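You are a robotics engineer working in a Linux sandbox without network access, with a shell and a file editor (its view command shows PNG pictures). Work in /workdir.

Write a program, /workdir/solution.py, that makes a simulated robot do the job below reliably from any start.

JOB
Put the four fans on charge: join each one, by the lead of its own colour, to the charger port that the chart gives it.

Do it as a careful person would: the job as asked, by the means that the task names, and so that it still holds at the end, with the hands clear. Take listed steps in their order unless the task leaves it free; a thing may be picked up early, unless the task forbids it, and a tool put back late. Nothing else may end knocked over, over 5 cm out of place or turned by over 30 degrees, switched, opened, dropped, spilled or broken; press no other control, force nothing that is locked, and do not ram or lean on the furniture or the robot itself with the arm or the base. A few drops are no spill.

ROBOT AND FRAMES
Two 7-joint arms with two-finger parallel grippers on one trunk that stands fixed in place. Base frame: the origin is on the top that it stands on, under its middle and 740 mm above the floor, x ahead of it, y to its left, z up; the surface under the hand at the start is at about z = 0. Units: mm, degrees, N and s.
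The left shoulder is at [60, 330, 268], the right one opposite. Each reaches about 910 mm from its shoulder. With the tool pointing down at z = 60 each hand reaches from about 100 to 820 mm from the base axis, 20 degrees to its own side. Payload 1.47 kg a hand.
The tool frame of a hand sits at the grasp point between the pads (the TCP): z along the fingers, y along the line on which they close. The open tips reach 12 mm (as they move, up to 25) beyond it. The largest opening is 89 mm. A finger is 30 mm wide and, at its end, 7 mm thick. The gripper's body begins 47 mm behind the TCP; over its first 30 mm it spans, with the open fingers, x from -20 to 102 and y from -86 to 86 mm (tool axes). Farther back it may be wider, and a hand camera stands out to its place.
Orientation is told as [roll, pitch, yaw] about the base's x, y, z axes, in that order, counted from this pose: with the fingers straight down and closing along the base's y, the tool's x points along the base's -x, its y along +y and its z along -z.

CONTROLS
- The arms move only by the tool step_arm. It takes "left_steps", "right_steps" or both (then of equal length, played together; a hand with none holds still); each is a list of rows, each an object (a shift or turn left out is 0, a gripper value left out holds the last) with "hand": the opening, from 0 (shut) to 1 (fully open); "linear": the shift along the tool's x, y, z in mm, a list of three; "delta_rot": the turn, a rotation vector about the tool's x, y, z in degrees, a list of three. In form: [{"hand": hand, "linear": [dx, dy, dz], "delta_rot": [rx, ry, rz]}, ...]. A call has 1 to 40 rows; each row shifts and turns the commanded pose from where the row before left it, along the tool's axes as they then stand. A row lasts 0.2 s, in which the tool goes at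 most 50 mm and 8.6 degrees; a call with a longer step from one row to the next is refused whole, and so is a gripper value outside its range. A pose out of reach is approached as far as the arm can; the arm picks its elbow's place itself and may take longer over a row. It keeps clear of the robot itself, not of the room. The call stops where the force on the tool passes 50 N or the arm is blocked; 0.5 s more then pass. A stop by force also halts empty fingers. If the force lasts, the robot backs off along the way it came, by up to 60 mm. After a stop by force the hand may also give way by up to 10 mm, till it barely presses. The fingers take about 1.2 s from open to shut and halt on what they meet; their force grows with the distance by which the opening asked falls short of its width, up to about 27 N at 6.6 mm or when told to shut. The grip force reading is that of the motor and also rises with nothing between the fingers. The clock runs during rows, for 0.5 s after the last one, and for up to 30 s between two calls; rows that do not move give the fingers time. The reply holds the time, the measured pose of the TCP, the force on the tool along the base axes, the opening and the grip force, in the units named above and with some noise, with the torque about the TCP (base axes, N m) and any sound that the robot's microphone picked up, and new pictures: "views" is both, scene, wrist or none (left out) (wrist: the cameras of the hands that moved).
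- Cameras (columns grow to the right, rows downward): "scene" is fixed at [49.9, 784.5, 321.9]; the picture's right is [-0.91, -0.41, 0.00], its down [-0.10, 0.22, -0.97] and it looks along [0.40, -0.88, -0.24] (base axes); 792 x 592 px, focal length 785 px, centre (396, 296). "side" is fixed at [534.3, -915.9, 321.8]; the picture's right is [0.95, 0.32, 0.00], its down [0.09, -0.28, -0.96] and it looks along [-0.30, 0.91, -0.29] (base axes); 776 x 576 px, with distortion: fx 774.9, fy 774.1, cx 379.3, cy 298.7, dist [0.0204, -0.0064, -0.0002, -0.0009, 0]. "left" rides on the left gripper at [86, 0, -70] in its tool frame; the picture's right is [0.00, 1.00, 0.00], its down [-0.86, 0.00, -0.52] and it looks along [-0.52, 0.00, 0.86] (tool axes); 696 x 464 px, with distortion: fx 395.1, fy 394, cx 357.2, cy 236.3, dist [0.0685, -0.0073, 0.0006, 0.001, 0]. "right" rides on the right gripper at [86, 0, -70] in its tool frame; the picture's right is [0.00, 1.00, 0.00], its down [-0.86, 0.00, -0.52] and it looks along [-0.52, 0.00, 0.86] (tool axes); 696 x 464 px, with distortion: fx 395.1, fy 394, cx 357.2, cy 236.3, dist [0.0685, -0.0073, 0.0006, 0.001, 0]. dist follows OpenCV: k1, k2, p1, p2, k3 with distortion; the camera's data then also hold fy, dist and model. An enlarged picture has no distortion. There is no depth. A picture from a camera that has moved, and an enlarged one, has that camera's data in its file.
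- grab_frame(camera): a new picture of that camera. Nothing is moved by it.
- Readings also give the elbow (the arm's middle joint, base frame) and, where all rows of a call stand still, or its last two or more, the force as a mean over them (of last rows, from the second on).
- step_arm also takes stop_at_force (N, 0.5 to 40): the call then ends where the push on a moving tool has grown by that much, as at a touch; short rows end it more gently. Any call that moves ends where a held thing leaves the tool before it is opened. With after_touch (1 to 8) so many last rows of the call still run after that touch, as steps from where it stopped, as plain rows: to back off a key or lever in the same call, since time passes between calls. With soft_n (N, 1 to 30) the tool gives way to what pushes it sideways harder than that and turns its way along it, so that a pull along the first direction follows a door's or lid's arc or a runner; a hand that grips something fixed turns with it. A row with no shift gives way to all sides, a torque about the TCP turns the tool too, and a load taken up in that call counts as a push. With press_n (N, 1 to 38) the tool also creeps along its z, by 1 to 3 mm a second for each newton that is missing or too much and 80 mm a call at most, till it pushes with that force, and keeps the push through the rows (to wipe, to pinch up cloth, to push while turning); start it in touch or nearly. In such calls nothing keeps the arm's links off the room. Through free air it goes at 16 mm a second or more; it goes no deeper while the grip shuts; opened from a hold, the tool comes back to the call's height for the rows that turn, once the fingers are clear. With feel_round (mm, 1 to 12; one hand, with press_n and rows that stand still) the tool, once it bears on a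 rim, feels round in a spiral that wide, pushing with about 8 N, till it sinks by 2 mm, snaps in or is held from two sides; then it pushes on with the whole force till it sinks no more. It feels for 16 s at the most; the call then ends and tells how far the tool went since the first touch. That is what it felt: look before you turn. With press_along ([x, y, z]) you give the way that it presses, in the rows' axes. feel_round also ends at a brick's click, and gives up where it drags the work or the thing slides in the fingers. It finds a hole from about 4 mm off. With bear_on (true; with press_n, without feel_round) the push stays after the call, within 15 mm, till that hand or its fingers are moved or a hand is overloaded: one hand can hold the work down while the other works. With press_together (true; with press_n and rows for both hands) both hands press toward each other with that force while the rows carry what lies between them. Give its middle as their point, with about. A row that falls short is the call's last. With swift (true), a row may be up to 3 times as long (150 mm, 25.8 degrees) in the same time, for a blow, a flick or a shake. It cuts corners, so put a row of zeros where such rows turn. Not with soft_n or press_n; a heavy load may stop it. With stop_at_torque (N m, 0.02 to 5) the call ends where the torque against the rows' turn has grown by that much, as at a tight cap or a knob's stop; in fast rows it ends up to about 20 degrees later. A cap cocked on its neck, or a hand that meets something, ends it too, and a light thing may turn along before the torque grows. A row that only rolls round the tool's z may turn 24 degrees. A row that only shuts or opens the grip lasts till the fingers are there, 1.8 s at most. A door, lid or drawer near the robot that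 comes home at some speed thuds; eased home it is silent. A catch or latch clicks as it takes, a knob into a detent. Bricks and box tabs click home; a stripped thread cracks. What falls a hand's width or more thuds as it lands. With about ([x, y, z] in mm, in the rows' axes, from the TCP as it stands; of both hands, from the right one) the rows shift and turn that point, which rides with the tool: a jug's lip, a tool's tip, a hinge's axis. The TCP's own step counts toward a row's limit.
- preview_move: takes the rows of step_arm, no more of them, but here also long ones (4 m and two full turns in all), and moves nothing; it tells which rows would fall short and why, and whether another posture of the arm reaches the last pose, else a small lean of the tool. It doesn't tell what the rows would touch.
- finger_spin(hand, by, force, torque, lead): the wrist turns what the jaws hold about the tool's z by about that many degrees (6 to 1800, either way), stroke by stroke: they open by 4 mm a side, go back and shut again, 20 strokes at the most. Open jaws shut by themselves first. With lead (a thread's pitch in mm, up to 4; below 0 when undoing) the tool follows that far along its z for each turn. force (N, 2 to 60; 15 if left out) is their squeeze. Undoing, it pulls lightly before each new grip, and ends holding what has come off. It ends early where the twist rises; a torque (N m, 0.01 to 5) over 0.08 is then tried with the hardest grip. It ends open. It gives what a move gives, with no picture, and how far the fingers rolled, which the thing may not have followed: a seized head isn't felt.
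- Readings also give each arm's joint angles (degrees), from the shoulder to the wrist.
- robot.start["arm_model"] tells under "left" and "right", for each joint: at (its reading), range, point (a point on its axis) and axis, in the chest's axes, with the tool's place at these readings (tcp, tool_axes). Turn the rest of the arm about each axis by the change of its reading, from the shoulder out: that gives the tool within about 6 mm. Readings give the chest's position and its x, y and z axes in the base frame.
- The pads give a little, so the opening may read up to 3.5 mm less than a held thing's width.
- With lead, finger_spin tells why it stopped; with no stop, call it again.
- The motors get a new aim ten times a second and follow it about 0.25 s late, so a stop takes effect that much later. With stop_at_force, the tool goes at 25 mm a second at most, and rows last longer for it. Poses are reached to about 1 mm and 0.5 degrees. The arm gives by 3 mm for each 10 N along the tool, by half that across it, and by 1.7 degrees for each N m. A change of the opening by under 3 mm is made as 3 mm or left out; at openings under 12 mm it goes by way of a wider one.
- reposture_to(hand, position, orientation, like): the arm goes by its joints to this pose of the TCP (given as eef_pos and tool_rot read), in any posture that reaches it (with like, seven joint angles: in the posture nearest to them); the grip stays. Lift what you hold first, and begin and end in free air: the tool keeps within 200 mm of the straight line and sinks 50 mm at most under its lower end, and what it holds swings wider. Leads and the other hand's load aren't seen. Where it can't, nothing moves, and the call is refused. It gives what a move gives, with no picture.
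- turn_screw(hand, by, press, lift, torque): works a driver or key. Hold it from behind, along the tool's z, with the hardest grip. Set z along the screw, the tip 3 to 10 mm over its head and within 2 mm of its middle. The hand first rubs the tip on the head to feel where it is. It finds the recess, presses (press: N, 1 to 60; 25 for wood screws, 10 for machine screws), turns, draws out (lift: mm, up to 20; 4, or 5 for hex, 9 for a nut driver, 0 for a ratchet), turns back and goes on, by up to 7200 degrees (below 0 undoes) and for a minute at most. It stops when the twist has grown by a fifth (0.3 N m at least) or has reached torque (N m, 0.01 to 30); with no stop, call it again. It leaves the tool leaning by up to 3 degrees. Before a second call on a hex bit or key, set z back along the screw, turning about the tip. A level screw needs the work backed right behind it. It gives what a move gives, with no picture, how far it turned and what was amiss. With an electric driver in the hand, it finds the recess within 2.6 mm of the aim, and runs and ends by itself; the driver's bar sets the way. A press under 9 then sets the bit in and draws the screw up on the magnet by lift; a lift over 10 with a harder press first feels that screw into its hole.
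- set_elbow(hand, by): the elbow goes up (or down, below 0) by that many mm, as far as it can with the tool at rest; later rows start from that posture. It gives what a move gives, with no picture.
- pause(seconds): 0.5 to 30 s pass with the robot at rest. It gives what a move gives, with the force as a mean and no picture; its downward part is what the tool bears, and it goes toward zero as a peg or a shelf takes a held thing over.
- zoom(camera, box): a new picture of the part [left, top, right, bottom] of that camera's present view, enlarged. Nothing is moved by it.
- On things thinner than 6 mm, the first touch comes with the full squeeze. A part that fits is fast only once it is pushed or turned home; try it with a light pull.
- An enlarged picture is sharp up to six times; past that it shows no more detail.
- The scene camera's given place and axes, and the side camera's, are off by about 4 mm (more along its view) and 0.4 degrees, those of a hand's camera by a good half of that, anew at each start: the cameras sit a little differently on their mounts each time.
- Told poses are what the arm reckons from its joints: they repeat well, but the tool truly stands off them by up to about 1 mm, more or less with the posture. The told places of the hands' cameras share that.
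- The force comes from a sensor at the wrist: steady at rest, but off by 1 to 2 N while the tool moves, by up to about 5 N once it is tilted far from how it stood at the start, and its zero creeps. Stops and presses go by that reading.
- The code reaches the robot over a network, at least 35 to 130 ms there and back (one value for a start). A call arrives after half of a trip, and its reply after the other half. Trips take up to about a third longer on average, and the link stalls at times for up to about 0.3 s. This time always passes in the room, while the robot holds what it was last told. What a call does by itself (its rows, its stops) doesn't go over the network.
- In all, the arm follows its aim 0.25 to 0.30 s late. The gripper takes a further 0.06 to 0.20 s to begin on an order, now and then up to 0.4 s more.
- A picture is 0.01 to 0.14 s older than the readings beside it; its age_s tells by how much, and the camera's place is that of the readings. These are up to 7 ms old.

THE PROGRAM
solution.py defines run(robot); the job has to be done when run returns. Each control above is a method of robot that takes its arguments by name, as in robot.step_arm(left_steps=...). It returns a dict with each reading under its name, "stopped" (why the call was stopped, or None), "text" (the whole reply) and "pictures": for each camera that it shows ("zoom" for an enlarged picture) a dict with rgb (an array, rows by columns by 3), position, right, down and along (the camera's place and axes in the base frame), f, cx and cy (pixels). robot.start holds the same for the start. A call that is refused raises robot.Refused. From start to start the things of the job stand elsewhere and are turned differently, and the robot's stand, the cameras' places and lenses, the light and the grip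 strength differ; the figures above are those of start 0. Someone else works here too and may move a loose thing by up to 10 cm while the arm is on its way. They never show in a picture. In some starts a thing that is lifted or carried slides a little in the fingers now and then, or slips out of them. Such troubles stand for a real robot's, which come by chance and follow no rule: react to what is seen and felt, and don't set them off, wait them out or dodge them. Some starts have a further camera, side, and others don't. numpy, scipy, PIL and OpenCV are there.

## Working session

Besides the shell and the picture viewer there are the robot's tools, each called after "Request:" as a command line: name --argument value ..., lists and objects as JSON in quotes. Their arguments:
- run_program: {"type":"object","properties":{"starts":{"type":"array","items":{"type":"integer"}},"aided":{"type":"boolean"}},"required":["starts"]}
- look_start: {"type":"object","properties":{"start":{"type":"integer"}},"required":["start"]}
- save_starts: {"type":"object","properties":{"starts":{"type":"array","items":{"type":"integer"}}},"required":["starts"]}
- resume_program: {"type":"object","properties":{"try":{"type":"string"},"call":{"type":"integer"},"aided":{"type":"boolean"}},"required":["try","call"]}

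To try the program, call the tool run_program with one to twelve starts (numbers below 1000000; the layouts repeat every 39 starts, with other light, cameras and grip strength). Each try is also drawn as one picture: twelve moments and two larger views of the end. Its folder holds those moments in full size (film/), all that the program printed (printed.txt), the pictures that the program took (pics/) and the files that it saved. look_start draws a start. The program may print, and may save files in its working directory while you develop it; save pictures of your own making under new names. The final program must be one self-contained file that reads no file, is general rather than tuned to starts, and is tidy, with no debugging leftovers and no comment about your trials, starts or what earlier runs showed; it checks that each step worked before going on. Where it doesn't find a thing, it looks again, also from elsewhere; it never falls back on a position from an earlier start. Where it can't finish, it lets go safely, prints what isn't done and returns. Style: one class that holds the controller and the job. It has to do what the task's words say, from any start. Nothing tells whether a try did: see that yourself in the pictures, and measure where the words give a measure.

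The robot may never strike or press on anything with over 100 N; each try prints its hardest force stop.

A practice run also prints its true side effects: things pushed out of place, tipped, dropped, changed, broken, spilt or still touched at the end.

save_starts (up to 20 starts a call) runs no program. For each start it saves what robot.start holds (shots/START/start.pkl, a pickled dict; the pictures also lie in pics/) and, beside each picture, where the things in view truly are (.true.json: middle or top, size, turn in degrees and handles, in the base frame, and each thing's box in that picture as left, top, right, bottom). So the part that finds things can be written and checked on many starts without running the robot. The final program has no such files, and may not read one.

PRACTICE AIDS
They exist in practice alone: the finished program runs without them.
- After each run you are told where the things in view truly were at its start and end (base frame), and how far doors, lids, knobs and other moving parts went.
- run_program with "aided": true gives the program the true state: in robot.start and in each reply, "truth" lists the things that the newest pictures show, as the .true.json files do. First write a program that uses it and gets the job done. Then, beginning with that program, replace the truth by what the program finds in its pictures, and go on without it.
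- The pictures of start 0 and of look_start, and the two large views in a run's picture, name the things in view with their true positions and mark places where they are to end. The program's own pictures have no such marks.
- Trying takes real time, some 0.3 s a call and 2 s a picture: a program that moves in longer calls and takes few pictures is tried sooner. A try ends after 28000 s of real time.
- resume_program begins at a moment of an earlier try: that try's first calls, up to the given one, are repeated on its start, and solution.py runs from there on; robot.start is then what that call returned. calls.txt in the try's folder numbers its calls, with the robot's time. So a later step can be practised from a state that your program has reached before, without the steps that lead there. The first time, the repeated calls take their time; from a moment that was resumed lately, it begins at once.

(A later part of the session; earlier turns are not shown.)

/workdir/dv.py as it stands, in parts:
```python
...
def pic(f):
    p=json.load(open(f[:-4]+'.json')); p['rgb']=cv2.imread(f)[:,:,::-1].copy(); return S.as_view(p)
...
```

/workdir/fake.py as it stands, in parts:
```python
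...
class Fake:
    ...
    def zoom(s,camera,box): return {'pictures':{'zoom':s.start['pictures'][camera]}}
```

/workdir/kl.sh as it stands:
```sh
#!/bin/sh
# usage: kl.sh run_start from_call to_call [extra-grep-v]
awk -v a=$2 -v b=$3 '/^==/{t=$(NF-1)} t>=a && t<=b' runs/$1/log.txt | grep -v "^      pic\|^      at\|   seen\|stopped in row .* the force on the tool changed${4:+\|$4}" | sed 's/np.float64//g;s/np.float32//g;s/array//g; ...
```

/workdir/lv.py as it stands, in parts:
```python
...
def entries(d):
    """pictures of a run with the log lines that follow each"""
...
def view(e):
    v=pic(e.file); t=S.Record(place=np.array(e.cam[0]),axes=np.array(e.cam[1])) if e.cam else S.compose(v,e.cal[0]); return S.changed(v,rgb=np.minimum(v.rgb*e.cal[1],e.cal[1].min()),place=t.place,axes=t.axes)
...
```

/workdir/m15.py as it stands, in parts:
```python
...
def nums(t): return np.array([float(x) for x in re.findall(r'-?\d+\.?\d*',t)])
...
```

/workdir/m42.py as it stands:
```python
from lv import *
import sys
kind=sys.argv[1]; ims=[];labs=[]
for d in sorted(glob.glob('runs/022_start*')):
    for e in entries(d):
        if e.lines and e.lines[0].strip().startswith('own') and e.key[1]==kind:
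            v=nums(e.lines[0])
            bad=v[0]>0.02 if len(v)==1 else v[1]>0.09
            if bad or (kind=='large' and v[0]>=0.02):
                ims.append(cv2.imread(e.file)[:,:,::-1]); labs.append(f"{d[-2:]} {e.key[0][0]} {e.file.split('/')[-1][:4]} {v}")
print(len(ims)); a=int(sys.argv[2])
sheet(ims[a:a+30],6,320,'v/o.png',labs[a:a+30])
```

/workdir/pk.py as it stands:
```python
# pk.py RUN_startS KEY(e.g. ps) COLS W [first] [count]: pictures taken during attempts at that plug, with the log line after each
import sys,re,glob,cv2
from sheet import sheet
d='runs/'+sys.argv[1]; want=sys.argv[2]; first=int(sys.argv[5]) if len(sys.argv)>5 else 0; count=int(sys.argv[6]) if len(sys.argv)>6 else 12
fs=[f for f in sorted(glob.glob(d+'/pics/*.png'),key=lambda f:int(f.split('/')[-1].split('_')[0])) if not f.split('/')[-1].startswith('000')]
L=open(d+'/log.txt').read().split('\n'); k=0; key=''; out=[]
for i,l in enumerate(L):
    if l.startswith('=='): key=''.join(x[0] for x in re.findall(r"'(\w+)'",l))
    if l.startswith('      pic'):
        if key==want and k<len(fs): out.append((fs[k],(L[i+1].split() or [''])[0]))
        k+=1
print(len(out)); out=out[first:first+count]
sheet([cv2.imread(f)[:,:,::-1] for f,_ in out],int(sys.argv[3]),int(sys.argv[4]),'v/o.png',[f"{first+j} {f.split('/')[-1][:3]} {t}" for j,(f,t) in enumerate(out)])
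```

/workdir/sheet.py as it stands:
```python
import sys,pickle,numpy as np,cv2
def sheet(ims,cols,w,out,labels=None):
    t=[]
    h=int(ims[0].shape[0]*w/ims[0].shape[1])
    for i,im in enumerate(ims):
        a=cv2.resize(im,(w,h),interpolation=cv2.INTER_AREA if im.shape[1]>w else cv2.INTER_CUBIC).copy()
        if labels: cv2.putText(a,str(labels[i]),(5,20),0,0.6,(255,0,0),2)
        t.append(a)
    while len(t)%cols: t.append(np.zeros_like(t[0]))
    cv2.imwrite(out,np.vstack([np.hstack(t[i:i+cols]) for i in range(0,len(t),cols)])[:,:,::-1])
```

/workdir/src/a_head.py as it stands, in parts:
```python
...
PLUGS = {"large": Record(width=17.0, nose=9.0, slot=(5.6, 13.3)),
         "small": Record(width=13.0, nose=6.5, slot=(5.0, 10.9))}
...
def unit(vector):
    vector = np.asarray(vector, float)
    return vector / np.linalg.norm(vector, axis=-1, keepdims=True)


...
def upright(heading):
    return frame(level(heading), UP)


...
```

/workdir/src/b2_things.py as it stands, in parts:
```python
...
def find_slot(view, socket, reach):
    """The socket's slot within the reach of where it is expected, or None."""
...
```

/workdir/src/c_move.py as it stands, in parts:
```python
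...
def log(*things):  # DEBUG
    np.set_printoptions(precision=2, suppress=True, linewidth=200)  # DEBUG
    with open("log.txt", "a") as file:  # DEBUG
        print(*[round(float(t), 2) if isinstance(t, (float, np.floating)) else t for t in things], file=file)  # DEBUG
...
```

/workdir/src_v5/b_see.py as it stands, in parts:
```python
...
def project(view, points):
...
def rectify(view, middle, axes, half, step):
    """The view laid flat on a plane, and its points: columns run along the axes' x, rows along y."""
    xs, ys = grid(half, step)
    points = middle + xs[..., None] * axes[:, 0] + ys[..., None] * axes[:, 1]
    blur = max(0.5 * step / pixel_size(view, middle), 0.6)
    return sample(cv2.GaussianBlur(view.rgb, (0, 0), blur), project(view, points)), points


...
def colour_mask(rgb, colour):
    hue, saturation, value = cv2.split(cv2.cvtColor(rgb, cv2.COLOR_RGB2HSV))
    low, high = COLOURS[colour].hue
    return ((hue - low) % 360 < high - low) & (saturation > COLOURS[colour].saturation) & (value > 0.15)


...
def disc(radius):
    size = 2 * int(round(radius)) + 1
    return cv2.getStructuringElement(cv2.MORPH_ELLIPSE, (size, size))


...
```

View /workdir/v/o.png

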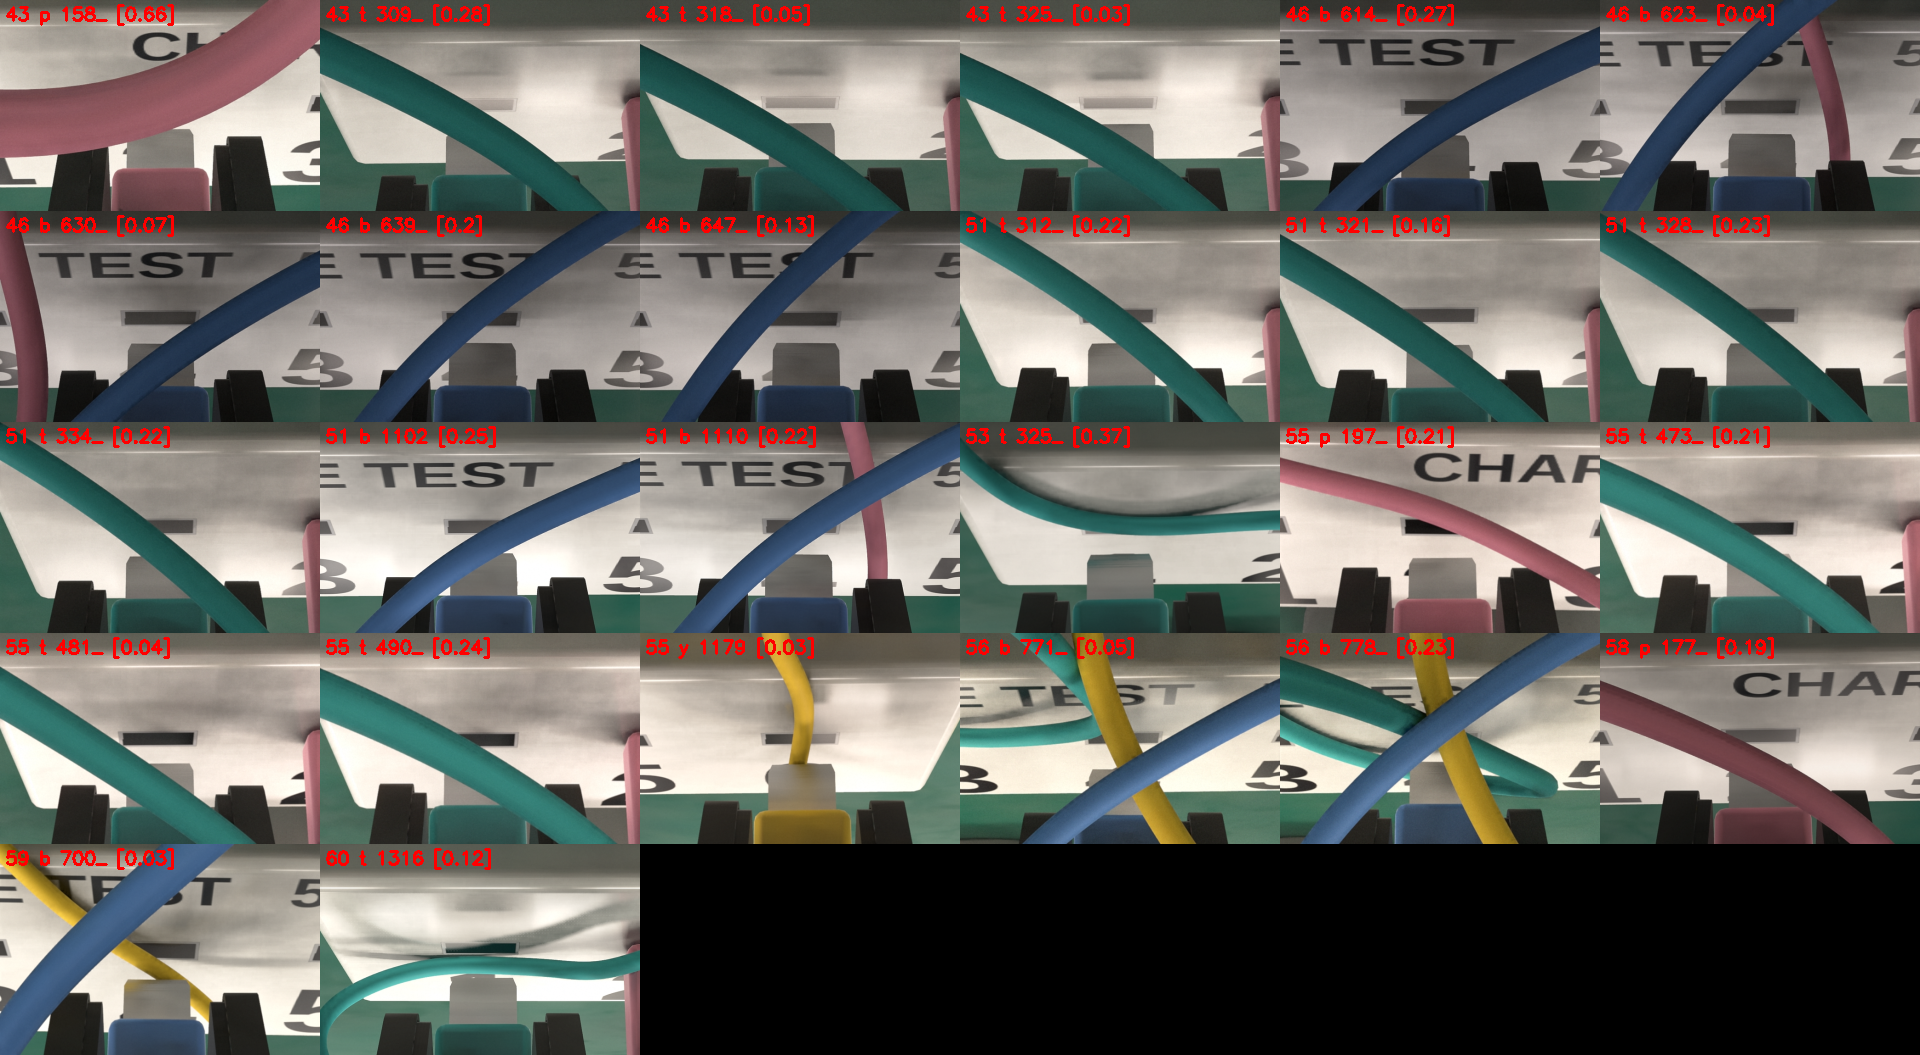

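```bash
cd /workdir && python m42.py small 0
```

```text
34
```

View /workdir/v/o.png

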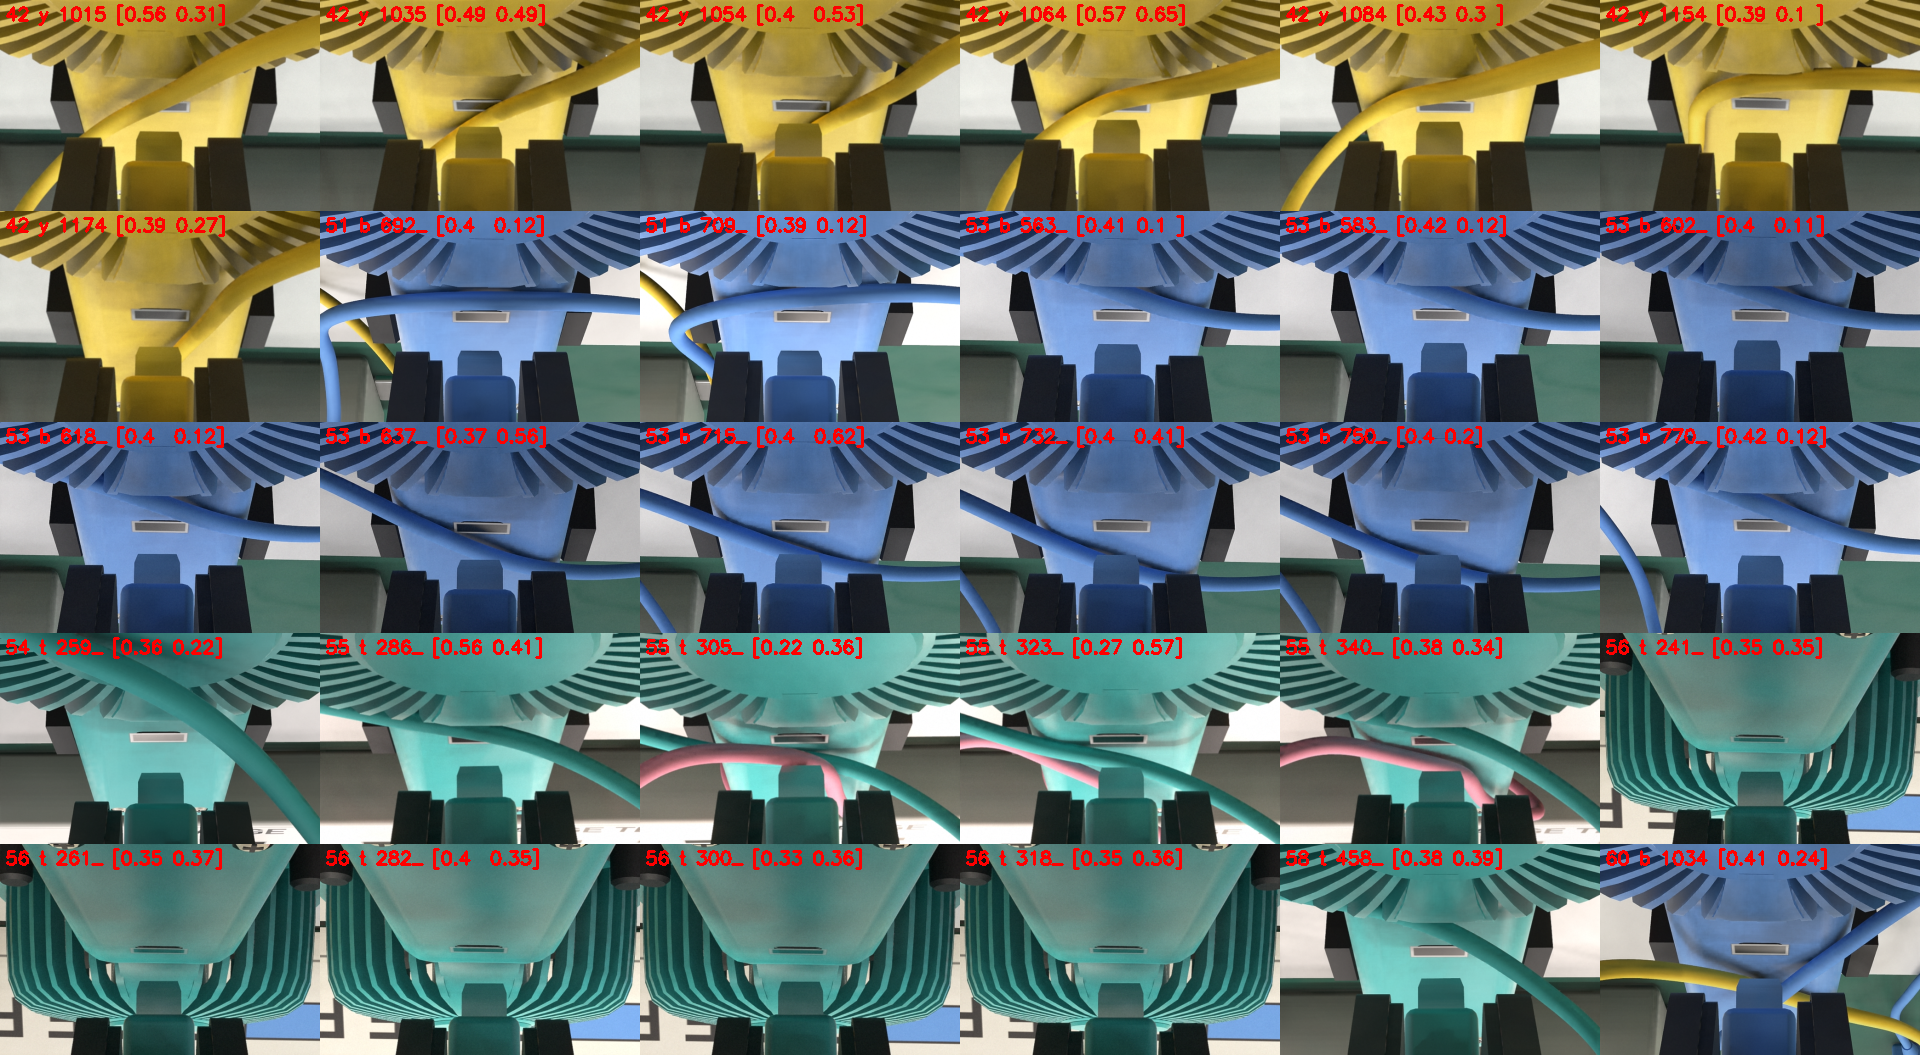

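```bash
cd /workdir && cat m31.py; ls runs | tr '\n' ' ' | cut -c1-3000
```

```text
from lv import *
from sheet import sheet
import pickle
def metric(view,socket,show=False):
    step=0.15
    away=S.unit((socket.place-view.place)*[1,1,0])
    flat,_=S.rectify(view,socket.place+away*1.0,socket.axes,(6.5+1.5,9+1.5),step)
    own=S.colour_mask(flat,socket.colour).astype(np.uint8)
    inner=cv2.erode(own,S.disc(1.3/step))>0
    m=int(1.5/step); inner[:m]=inner[-m:]=False; inner[:,:m]=inner[:,-m:]=False
    g=np.log(flat.mean(-1)+0.02)
    def grad(s):
        b=cv2.GaussianBlur(g,(0,0),s/step); return np.stack(np.gradient(b,step))
    e=np.linalg.norm(grad(0.3),axis=0)
    val=np.percentile(e[inner],97) if inner.sum()>200 else 0
    if show: return val,np.hstack([np.clip(flat*255,0,255),np.dstack([np.clip(e*inner*1500,0,255)]*3)]).astype(np.uint8)
    return val
if __name__=='__main__':
    R=[]
    for d in sorted(glob.glob('runs/020_*')+glob.glob('runs/017_*')):
        for e in entries(d):
            if e.key and e.key[1]=='small' and e.lines and e.lines[0].startswith('   slot (array'):
                n=nums(e.lines[0].replace('float64','').replace('float32',''))
                v=view(e); s=S.Record(place=np.array(n[:3]),axes=S.upright(np.radians(n[3])),colour=e.key[0],kind='small')
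                val,im=metric(v,s,True); R.append((val,im,d[5:].replace('start','')+' '+e.file.split('/')[-1][:3]))
    R.sort(key=lambda r:-r[0]); print(len(R),np.round([r[0] for r in R],2))
    sel=R[:84]
    sheet([r[1] for r in sel],12,140,'v/o.png',[f"{r[0]:.2f}" for r in sel])
    for f in sorted(glob.glob('runs/021_start3/pics/*zoom.png'),key=lambda f:int(f.split('/')[-1].split('_')[0]))[-10:]:
        v=pic(f); s=S.find_slot(v,S.Record(place=np.array([431.4,-108.8,42.4]),axes=np.eye(3),colour='blue',kind='small'),8)
        print(f[-12:],s and (round(s.support,2),round(float(metric(v,s)),3)))
003_start0 004_start0 005_start0 006_start0 007_start0 008_start0 008_start13 008_start16 008_start2 008_start21 008_start24 008_start6 008_start8 009_start0 009_start16 009_start2 009_start6 010_start2 011_start16 012_start2 013_start1 013_start12 013_start3 013_start4 013_start7 013_start9 014_start0 014_start1 014_start16 014_start2 014_start21 014_start3 014_start6 014_start8 015_start0 015_start3 015_start6 015_start8 016_start0 016_start1 016_start11 016_start16 016_start2 016_start21 016_start23 016_start3 016_start6 016_start8 017_start10 017_start16 017_start18 017_start2 017_start21 017_start22 017_start23 017_start24 017_start3 017_start5 017_start6 017_start8 018_start1 018_start18 018_start23 018_start4 018_start6 018_start9 019_start5 020_start10 020_start13 020_start16 020_start18 020_start2 020_start21 020_start22 020_start23 020_start24 020_start3 020_start5 020_start6 021_start3 022_start42 022_start43 022_start46 022_start48 022_start51 022_start53 022_start54 022_start55 022_start56 022_start58 022_start59 022_start60 023_start54 024_start54 025_start54 026_start54 
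```

```bash
cd /workdir && cat > m43.py <<'EOF'
from lv import *
import pickle,os
def collect():
    R=[]
    for d in sorted(glob.glob('runs/022_start*')+glob.glob('runs/02[7-9]_start*')):
        sock=None
        for e in entries(d):
            if e.lines and e.lines[0].strip().startswith('own'):
                R.append((d[-2:]+' '+e.file.split('/')[-1][:4].strip('_z'),view(e),S.Record(place=np.array(sock),axes=S.upright(np.radians(head)),colour=e.key[0],kind=e.key[1])))
            for l in e.lines:
                if l.startswith('   socket'): sock=nums(l)[:3]
                if l.startswith('   slot (array'):
                    n=nums(l.replace('float64','').replace('float32','')); head=n[3]
    return R
def small(view,socket):
    step, half = 0.15, np.array([S.BODY_THICKNESS + 1.5, S.PLUGS[socket.kind].width + 3]) / 2
    flat, _ = S.rectify(view, socket.place, socket.axes, half + 1.3, step)
    own = cv2.erode(np.uint8(S.colour_mask(flat, socket.colour)), S.disc(1.3 / step), borderValue=0) > 0
    slope = np.hypot(*np.gradient(cv2.GaussianBlur(np.log(flat.mean(-1) + 0.02), (0, 0), 0.3 / step), step))
    return np.percentile(slope[own], 97) if own.mean()>0.02 else 0
if __name__=='__main__':
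    R=[r for r in collect() if r[2].kind=='small']
    for f in sorted(glob.glob('runs/021_start3/pics/*zoom.png'),key=lambda f:int(f.split('/')[-1].split('_')[0]))[-10:]:
        v=pic(f); s=S.find_slot(v,S.Record(place=np.array([431.4,-108.8,42.4]),axes=np.eye(3),colour='blue',kind='small'),8)
        if s: R.append(('21 '+f.split('/')[-1][:3],v,s))
    V=sorted(((small(v,s),n,v,s) for n,v,s in R),key=lambda r:-r[0]); print(np.round([v[0] for v in V],2))
    ims=[]
    for val,n,v,s in V[:48]:
        im=np.ascontiguousarray(np.clip(v.rgb*255,0,255).astype(np.uint8))
        c=np.array([(1,1,0),(1,-1,0),(-1,-1,0),(-1,1,0)])*[4.5,6.5,0]+[0,0,1.75]
        cv2.polylines(im,[S.project(v,s.place+c@s.axes.T).astype(np.int32)],True,(255,255,255),1)
        h,w=im.shape[:2]; ims.append(im[h//5:h*4//5,w//5:w*4//5])
    sheet(ims,8,240,'v/o.png',[f"{n} {val:.2f}" for val,n,_,_ in V[:48]])
EOF
python m43.py
```

```text
[0.66 0.59 0.57 0.55 0.48 0.4  0.39 0.39 0.39 0.38 0.38 0.37 0.31 0.31 0.3  0.28 0.26 0.25 0.24 0.24 0.22 0.22 0.21 0.18 0.17 0.16 0.15 0.13 0.13 0.13 0.12 0.12 0.11
 0.11 0.11 0.11 0.1  0.1  0.09 0.09 0.09 0.08 0.08 0.07 0.07 0.07 0.07 0.07 0.07 0.07 0.06 0.06 0.06 0.06 0.06 0.06 0.06 0.06 0.05 0.05 0.05 0.05 0.05 0.05 0.05 0.05
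 0.05 0.05 0.05 0.05 0.05 0.05 0.04 0.04 0.04 0.04 0.04 0.04 0.04 0.04 0.04 0.04 0.04 0.04 0.04 0.04 0.03 0.03 0.03 0.03 0.03 0.03 0.03 0.03]
```

View /workdir/v/o.png

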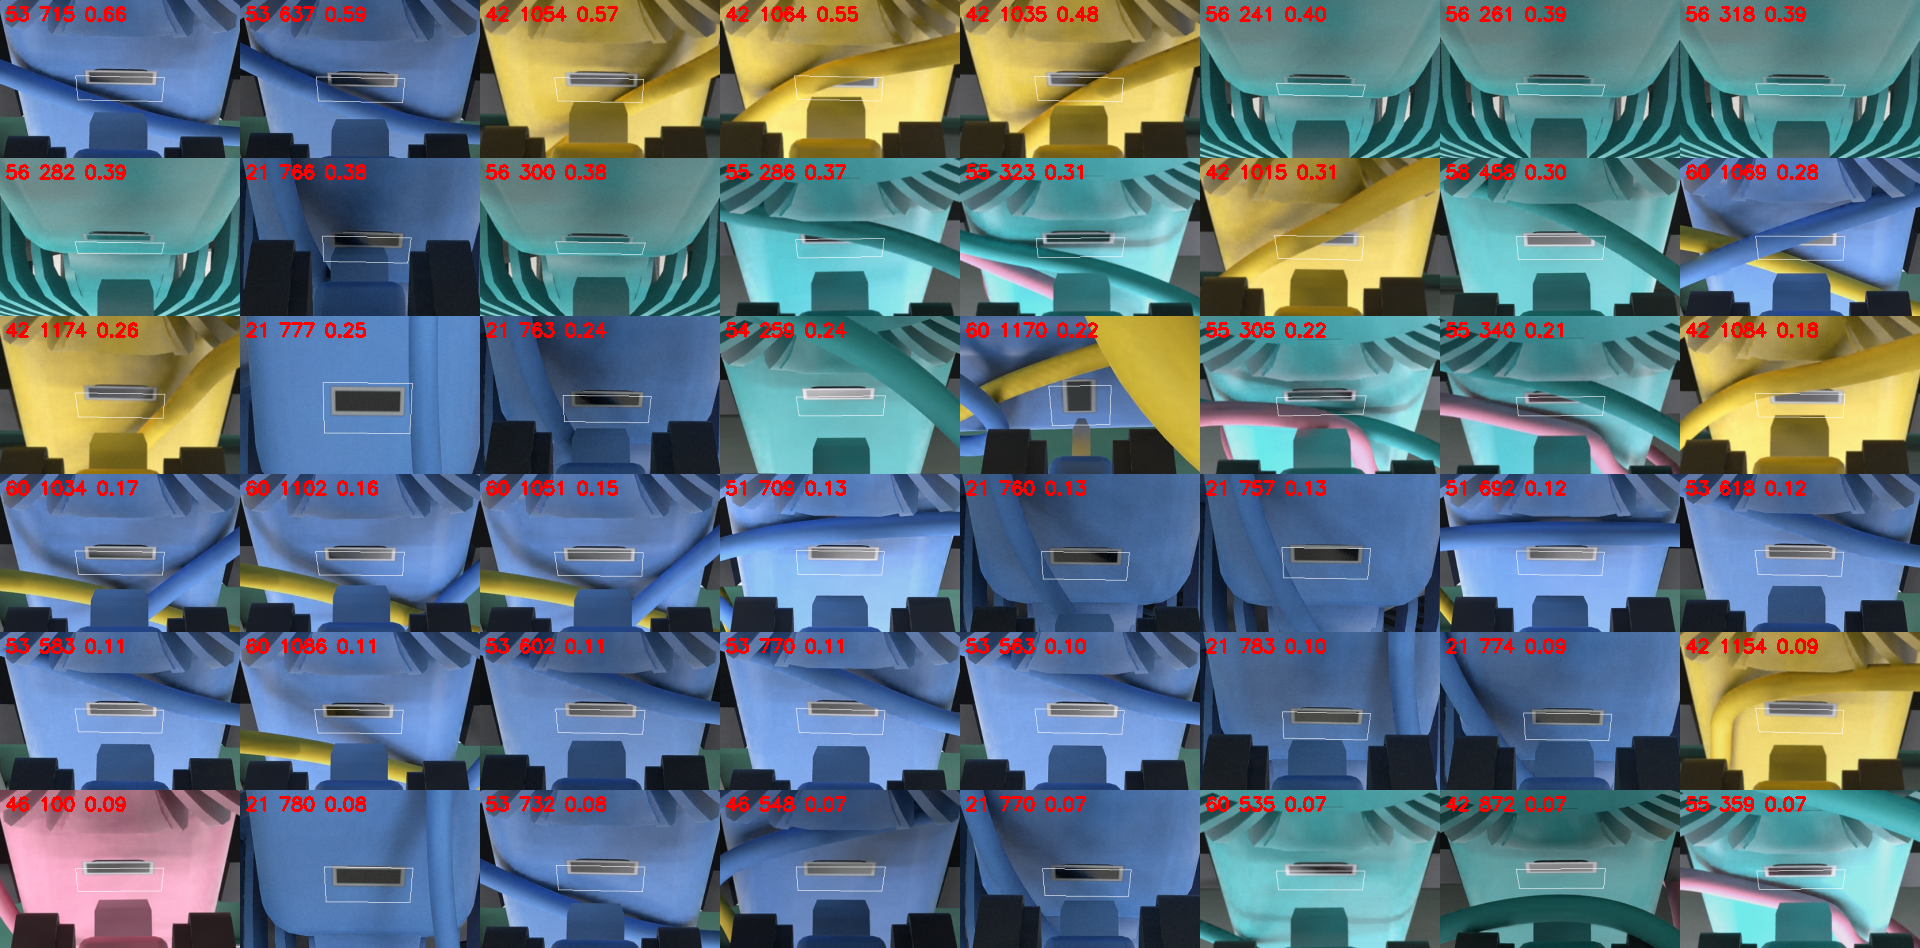

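```bash
cd /workdir && cat > m44.py <<'EOF'
from m43 import *
def own_lead(view,socket):
    slot = S.find_slot(view, socket, 5)
    away = S.unit((socket.place - view.place) * [1, 1, 0])
    step, half = 0.15, np.array([S.BODY_THICKNESS, S.PLUGS[socket.kind].width]) / 2 + 1 - 1.5*np.abs(away @ socket.axes[:, :2])
    mid=(slot or socket).place + 1.5*away
    flat, _ = S.rectify(view, mid, socket.axes, half + 1.3, step)
    own = cv2.erode(np.uint8(S.colour_mask(flat, socket.colour)), S.disc(1.3 / step), borderValue=0) > 0
    slope = np.hypot(*np.gradient(cv2.GaussianBlur(np.log(flat.mean(-1) + 0.02), (0, 0), 0.3 / step), step))
    return (np.percentile(slope[own], 97) if own.mean()>0.02 else 0), slot.support if slot else 0, own.mean(), mid, half
if __name__=='__main__':
    R=[r for r in collect() if r[2].kind=='small']
    for f in sorted(glob.glob('runs/021_start3/pics/*zoom.png'),key=lambda f:int(f.split('/')[-1].split('_')[0]))[-10:]:
        v=pic(f); s=S.find_slot(v,S.Record(place=np.array([431.4,-108.8,42.4]),axes=np.eye(3),colour='blue',kind='small'),8)
        if s: R.append(('21 '+f.split('/')[-1][:3],v,s))
    V=sorted(((own_lead(v,s),n,v,s) for n,v,s in R),key=lambda r:-r[0][0]); print([(round(float(v[0][0]),2),round(float(v[0][1]),2)) for v in V])
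    ims=[]
    for val,n,v,s in V[:48]:
        im=np.ascontiguousarray(np.clip(v.rgb*255,0,255).astype(np.uint8))
        c=np.array([(1,1,0),(1,-1,0),(-1,-1,0),(-1,1,0)])*np.append(val[4],0)
        cv2.polylines(im,[S.project(v,val[3]+c@s.axes.T).astype(np.int32)],True,(255,0,0),1)
        h,w=im.shape[:2]; ims.append(im[h//5:h*4//5,w//5:w*4//5])
    sheet(ims,8,240,'v/o.png',[f"{n} {val[0]:.2f} {val[1]:.2f} {val[2]:.2f}" for val,n,_,_ in V[:48]])
EOF
python m44.py
```

```text
[(0.76, 1.0), (0.71, 0.95), (0.65, 0.64), (0.6, 0.91), (0.57, 0.0), (0.55, 0.69), (0.47, 1.0), (0.41, 0.78), (0.41, 0.53), (0.4, 0.54), (0.4, 0.72), (0.39, 0.53), (0.39, 0.69), (0.38, 0.0), (0.37, 0.0), (0.32, 0.55), (0.29, 1.0), (0.27, 1.0), (0.26, 1.0), (0.25, 0.0), (0.2, 1.0), (0.19, 0.67), (0.17, 1.0), (0.17, 1.0), (0.17, 1.0), (0.16, 1.0), (0.13, 0.96), (0.12, 1.0), (0.09, 1.0), (0.09, 1.0), (0.08, 0.79), (0.08, 0.81), (0.07, 1.0), (0.07, 1.0), (0.07, 0.97), (0.07, 1.0), (0.07, 0.86), (0.07, 1.0), (0.06, 0.96), (0.06, 1.0), (0.06, 1.0), (0.06, 0.96), (0.06, 1.0), (0.06, 1.0), (0.06, 1.0), (0.06, 0.91), (0.05, 1.0), (0.05, 1.0), (0.05, 1.0), (0.05, 1.0), (0.05, 0.91), (0.05, 1.0), (0.05, 1.0), (0.05, 1.0), (0.04, 0.81), (0.04, 1.0), (0.04, 1.0), (0.04, 0.96), (0.04, 1.0), (0.04, 1.0), (0.04, 1.0), (0.04, 1.0), (0.04, 1.0), (0.04, 1.0), (0.04, 0.94), (0.04, 1.0), (0.04, 1.0), (0.04, 1.0), (0.04, 1.0), (0.04, 1.0), (0.04, 1.0), (0.04, 1.0), (0.03, 1.0), (0.03, 1.0), (0.03, 1.0), (0.03, 1.0), (0.03, 1.0), (0.03, 1.0), (0.03, 1.0), (0.03, 1.0), (0.03, 1.0), (0.03, 1.0), (0.03, 1.0), (0.03, 1.0), (0.03, 1.0), (0.03, 1.0), (0.03, 1.0), (0.03, 1.0), (0.03, 1.0), (0.03, 1.0), (0.02, 1.0), (0.02, 1.0), (0.02, 1.0), (0.02, 1.0)]
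```

View /workdir/v/o.png

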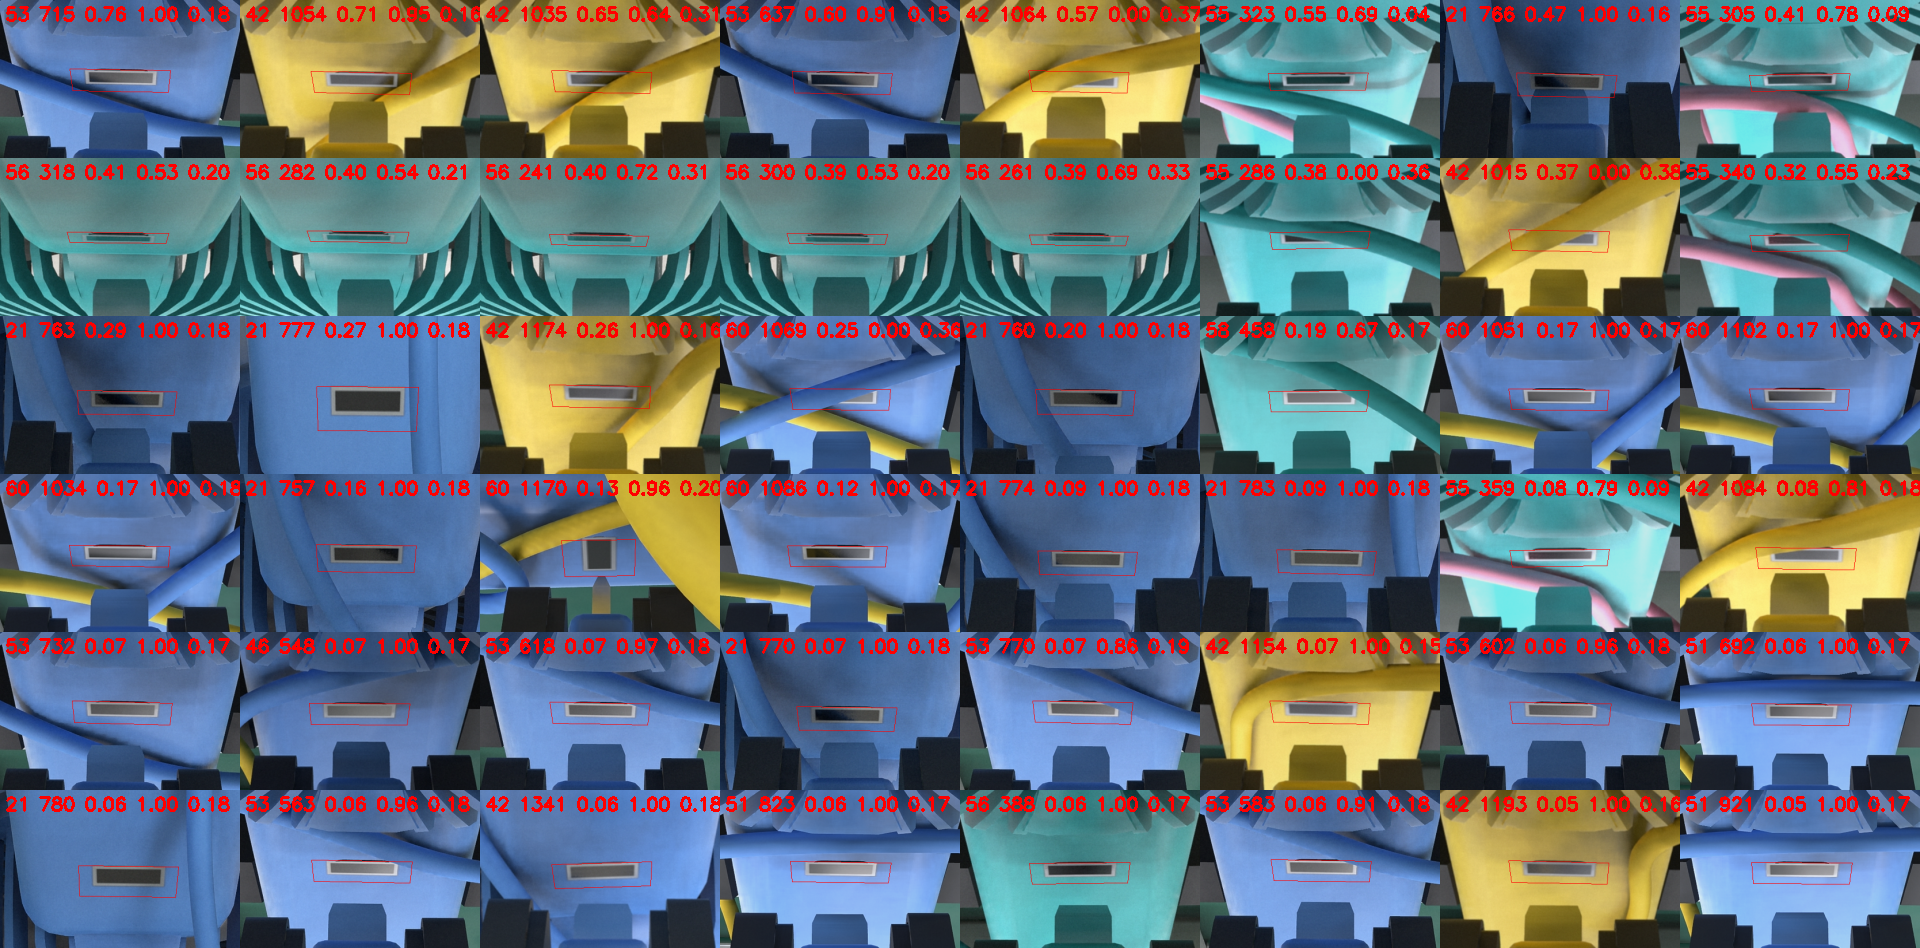

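```bash
cd /workdir && ./kl.sh 022_start56 915 1300 "XXX" | grep -v "feed -\|inspect" | tail -62; python pk.py 022_start56 bl 6 320 4 30
```

```text
 close large True [ 312.22 -387.77 4.5 ] -121.36 0.0 1.0
 touch [-0.5 0.37 -0.71] [-0.1 0. -0.5]
 shut [-0.3 0.37 0.19] [ 0. -0.4 -0.9] 16.8
 tight [-0.01 0.21 -0.02] 0.74 (([-14.91, 0.1 , 0.07]), 90)
 slot (([271.74, -67.3 , 30. ]), (0.0), (0.45), (0.7)) True
 slot None True
 slot (([272.09, -67.53, 30. ]), (-0.0), (0.38), (0.59)) True
 slot (([271.73, -67.64, 29.85]), (-0.7), (0.41), (0.55)) True
 socket [271.8 -67.42 29.95] True
 sweep [21.31 21.12 0. ] True 0.78 [22.19 21.33 1.38] [-0.2 -1.3 1.5]
 sweep [-21.12 21.31 0. ] True 0.88 [-21.41 20.83 0.48] [ 0.6 -0.3 -0.2]
 slot (([272.36, -67.32, 30. ]), (-0.0), (0.78), (1.0)) False
 slot (([271.47, -67.84, 30. ]), (-0.5), (0.09), (0.64)) True
 slot (([272.5 , -67.48, 30.44]), (0.1), (0.47), (0.66)) True
 socket [272.71 -67.41 30.44] False
 tight [-0.04 -0.05 0.03] 0.7 (([-15.29, -0.27, 0.4 ]), 1)
 own 0.05
 aside [49.51 49.49 -0. ]
 own 0.23
 aside [-49.51 -49.49 0. ]
 own 0.0
 push [ 0. -0.01] [ 0.12 0.37 14.91]
 feed 2.0 [ 0.12 0.27 12.71] [0.4 0.1 0.1] 
 feed 2.0 [-0.18 0.17 11.11] [-0.7 -0.6 2.9] 
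 feed 1.0 [ 0.02 0.37 10.61] [-0.9 -0.6 4.3] 
 feed 1.0 [ 0.12 0.37 10.41] [-1. -1.3 6. ] 
 feed 1.0 [0.22 0.27 9.91] [-1.2 -1.7 7.9] 
 pushed [ 0. -0.01] False 2.63 1.48 7.9 0.91 [-0.38 -0.23 13.91] -0.2
 sweep [ 0.01 30. 0. ] True 4.61 [ 0.62 30.67 4.41] [ 0.7 -0.6 -0.1]
 sweep [-30. 0.01 0. ] True 4.61 [-29.58 0.07 5.41] [ 1.1 -0.3 0.2]
 slot (([271.92, -67.57, 30. ]), (0.1), (0.46), (0.71)) True
 slot None True
 slot (([272.05, -67.7 , 30. ]), (0.2), (0.45), (0.72)) True
 socket [272.01 -67.63 30.03] True
 sweep [-21.12 21.31 0. ] True 4.93 [-21.48 21.31 5.33] [ 0.6 -0.8 0.2]
 sweep [-21.31 -21.12 0. ] True 4.73 [-21.88 -20.99 4.43] [1.3 0.1 0.1]
 slot (([271.95, -67.37, 30. ]), (-0.3), (0.48), (0.7)) True
 slot None True
 slot (([272.11, -67.6 , 30. ]), (-0.4), (0.44), (0.67)) True
 socket [272.08 -67.48 30.06] True
 tight [ 4.25 -0.06 0.02] 0.69 (([-15.28, -0.38, 0.44]), 1)
 own 0.0
 push [ 0. -0.01] [-0.01 -0.18 14.74]
 feed 2.0 [ 0.09 -0.08 13.04] [0.3 0. 0.3] 
 feed 2.0 [ 0.09 -0.18 11.04] [0. 0.1 0.2] 
 feed 1.0 [ 0.09 -0.18 10.14] [0.3 0.2 0.4] 
 feed 1.0 [-0.01 -0.08 9.14] [0.1 0. 0.1] 
 feed 1.0 [ 0.29 -0.18 8.34] [-0.2 0.1 0.9] 
 feed 1.0 [0.29 0.02 7.64] [-0.2 -0.1 2.2] 
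 feed 1.0 [0.39 0.02 7.24] [-0.5 -0.3 3.5] 
 feed 1.0 [0.39 0.02 6.64] [-0.7 -1. 4.9] 
 feed 1.0 [ 0.39 -0.08 6.34] [-1. -0.8 6.2] 
 feed 1.0 [ 0.59 -0.28 5.74] [-1.7 -1.3 8.5] 
 feed 2.0 [ 0.49 -0.68 4.74] [-0.8 -0.8 9.1] 
 feed 2.0 [ 0.39 -0.28 3.94] [-1. -1. 12.9] 
 feed 2.0 [ 0.69 -0.28 1.44] [-1.1 -1.1 12.3] 
 feed 2.0 [ 0.69 -0.28 0.94] [-0.6 -0.7 15.9] 
 feed 2.0 [0.99 0.32 0.64] [-1.1 -0.9 20.1] 
 # 815 step_arm ['heard: snap'] None
 feed 2.0 [1.39 0.92 0.14] [-0.9 1.5 22.5] SNAP
 pushed [ 0. -0.01] True -1.25 1.62 22.5 -8.86 [0.39 0.52 0.74] 0.2
 depth 0.39 {'left': (-0.5221851324135767), 'right': (0.2315086936281017)}
44
```

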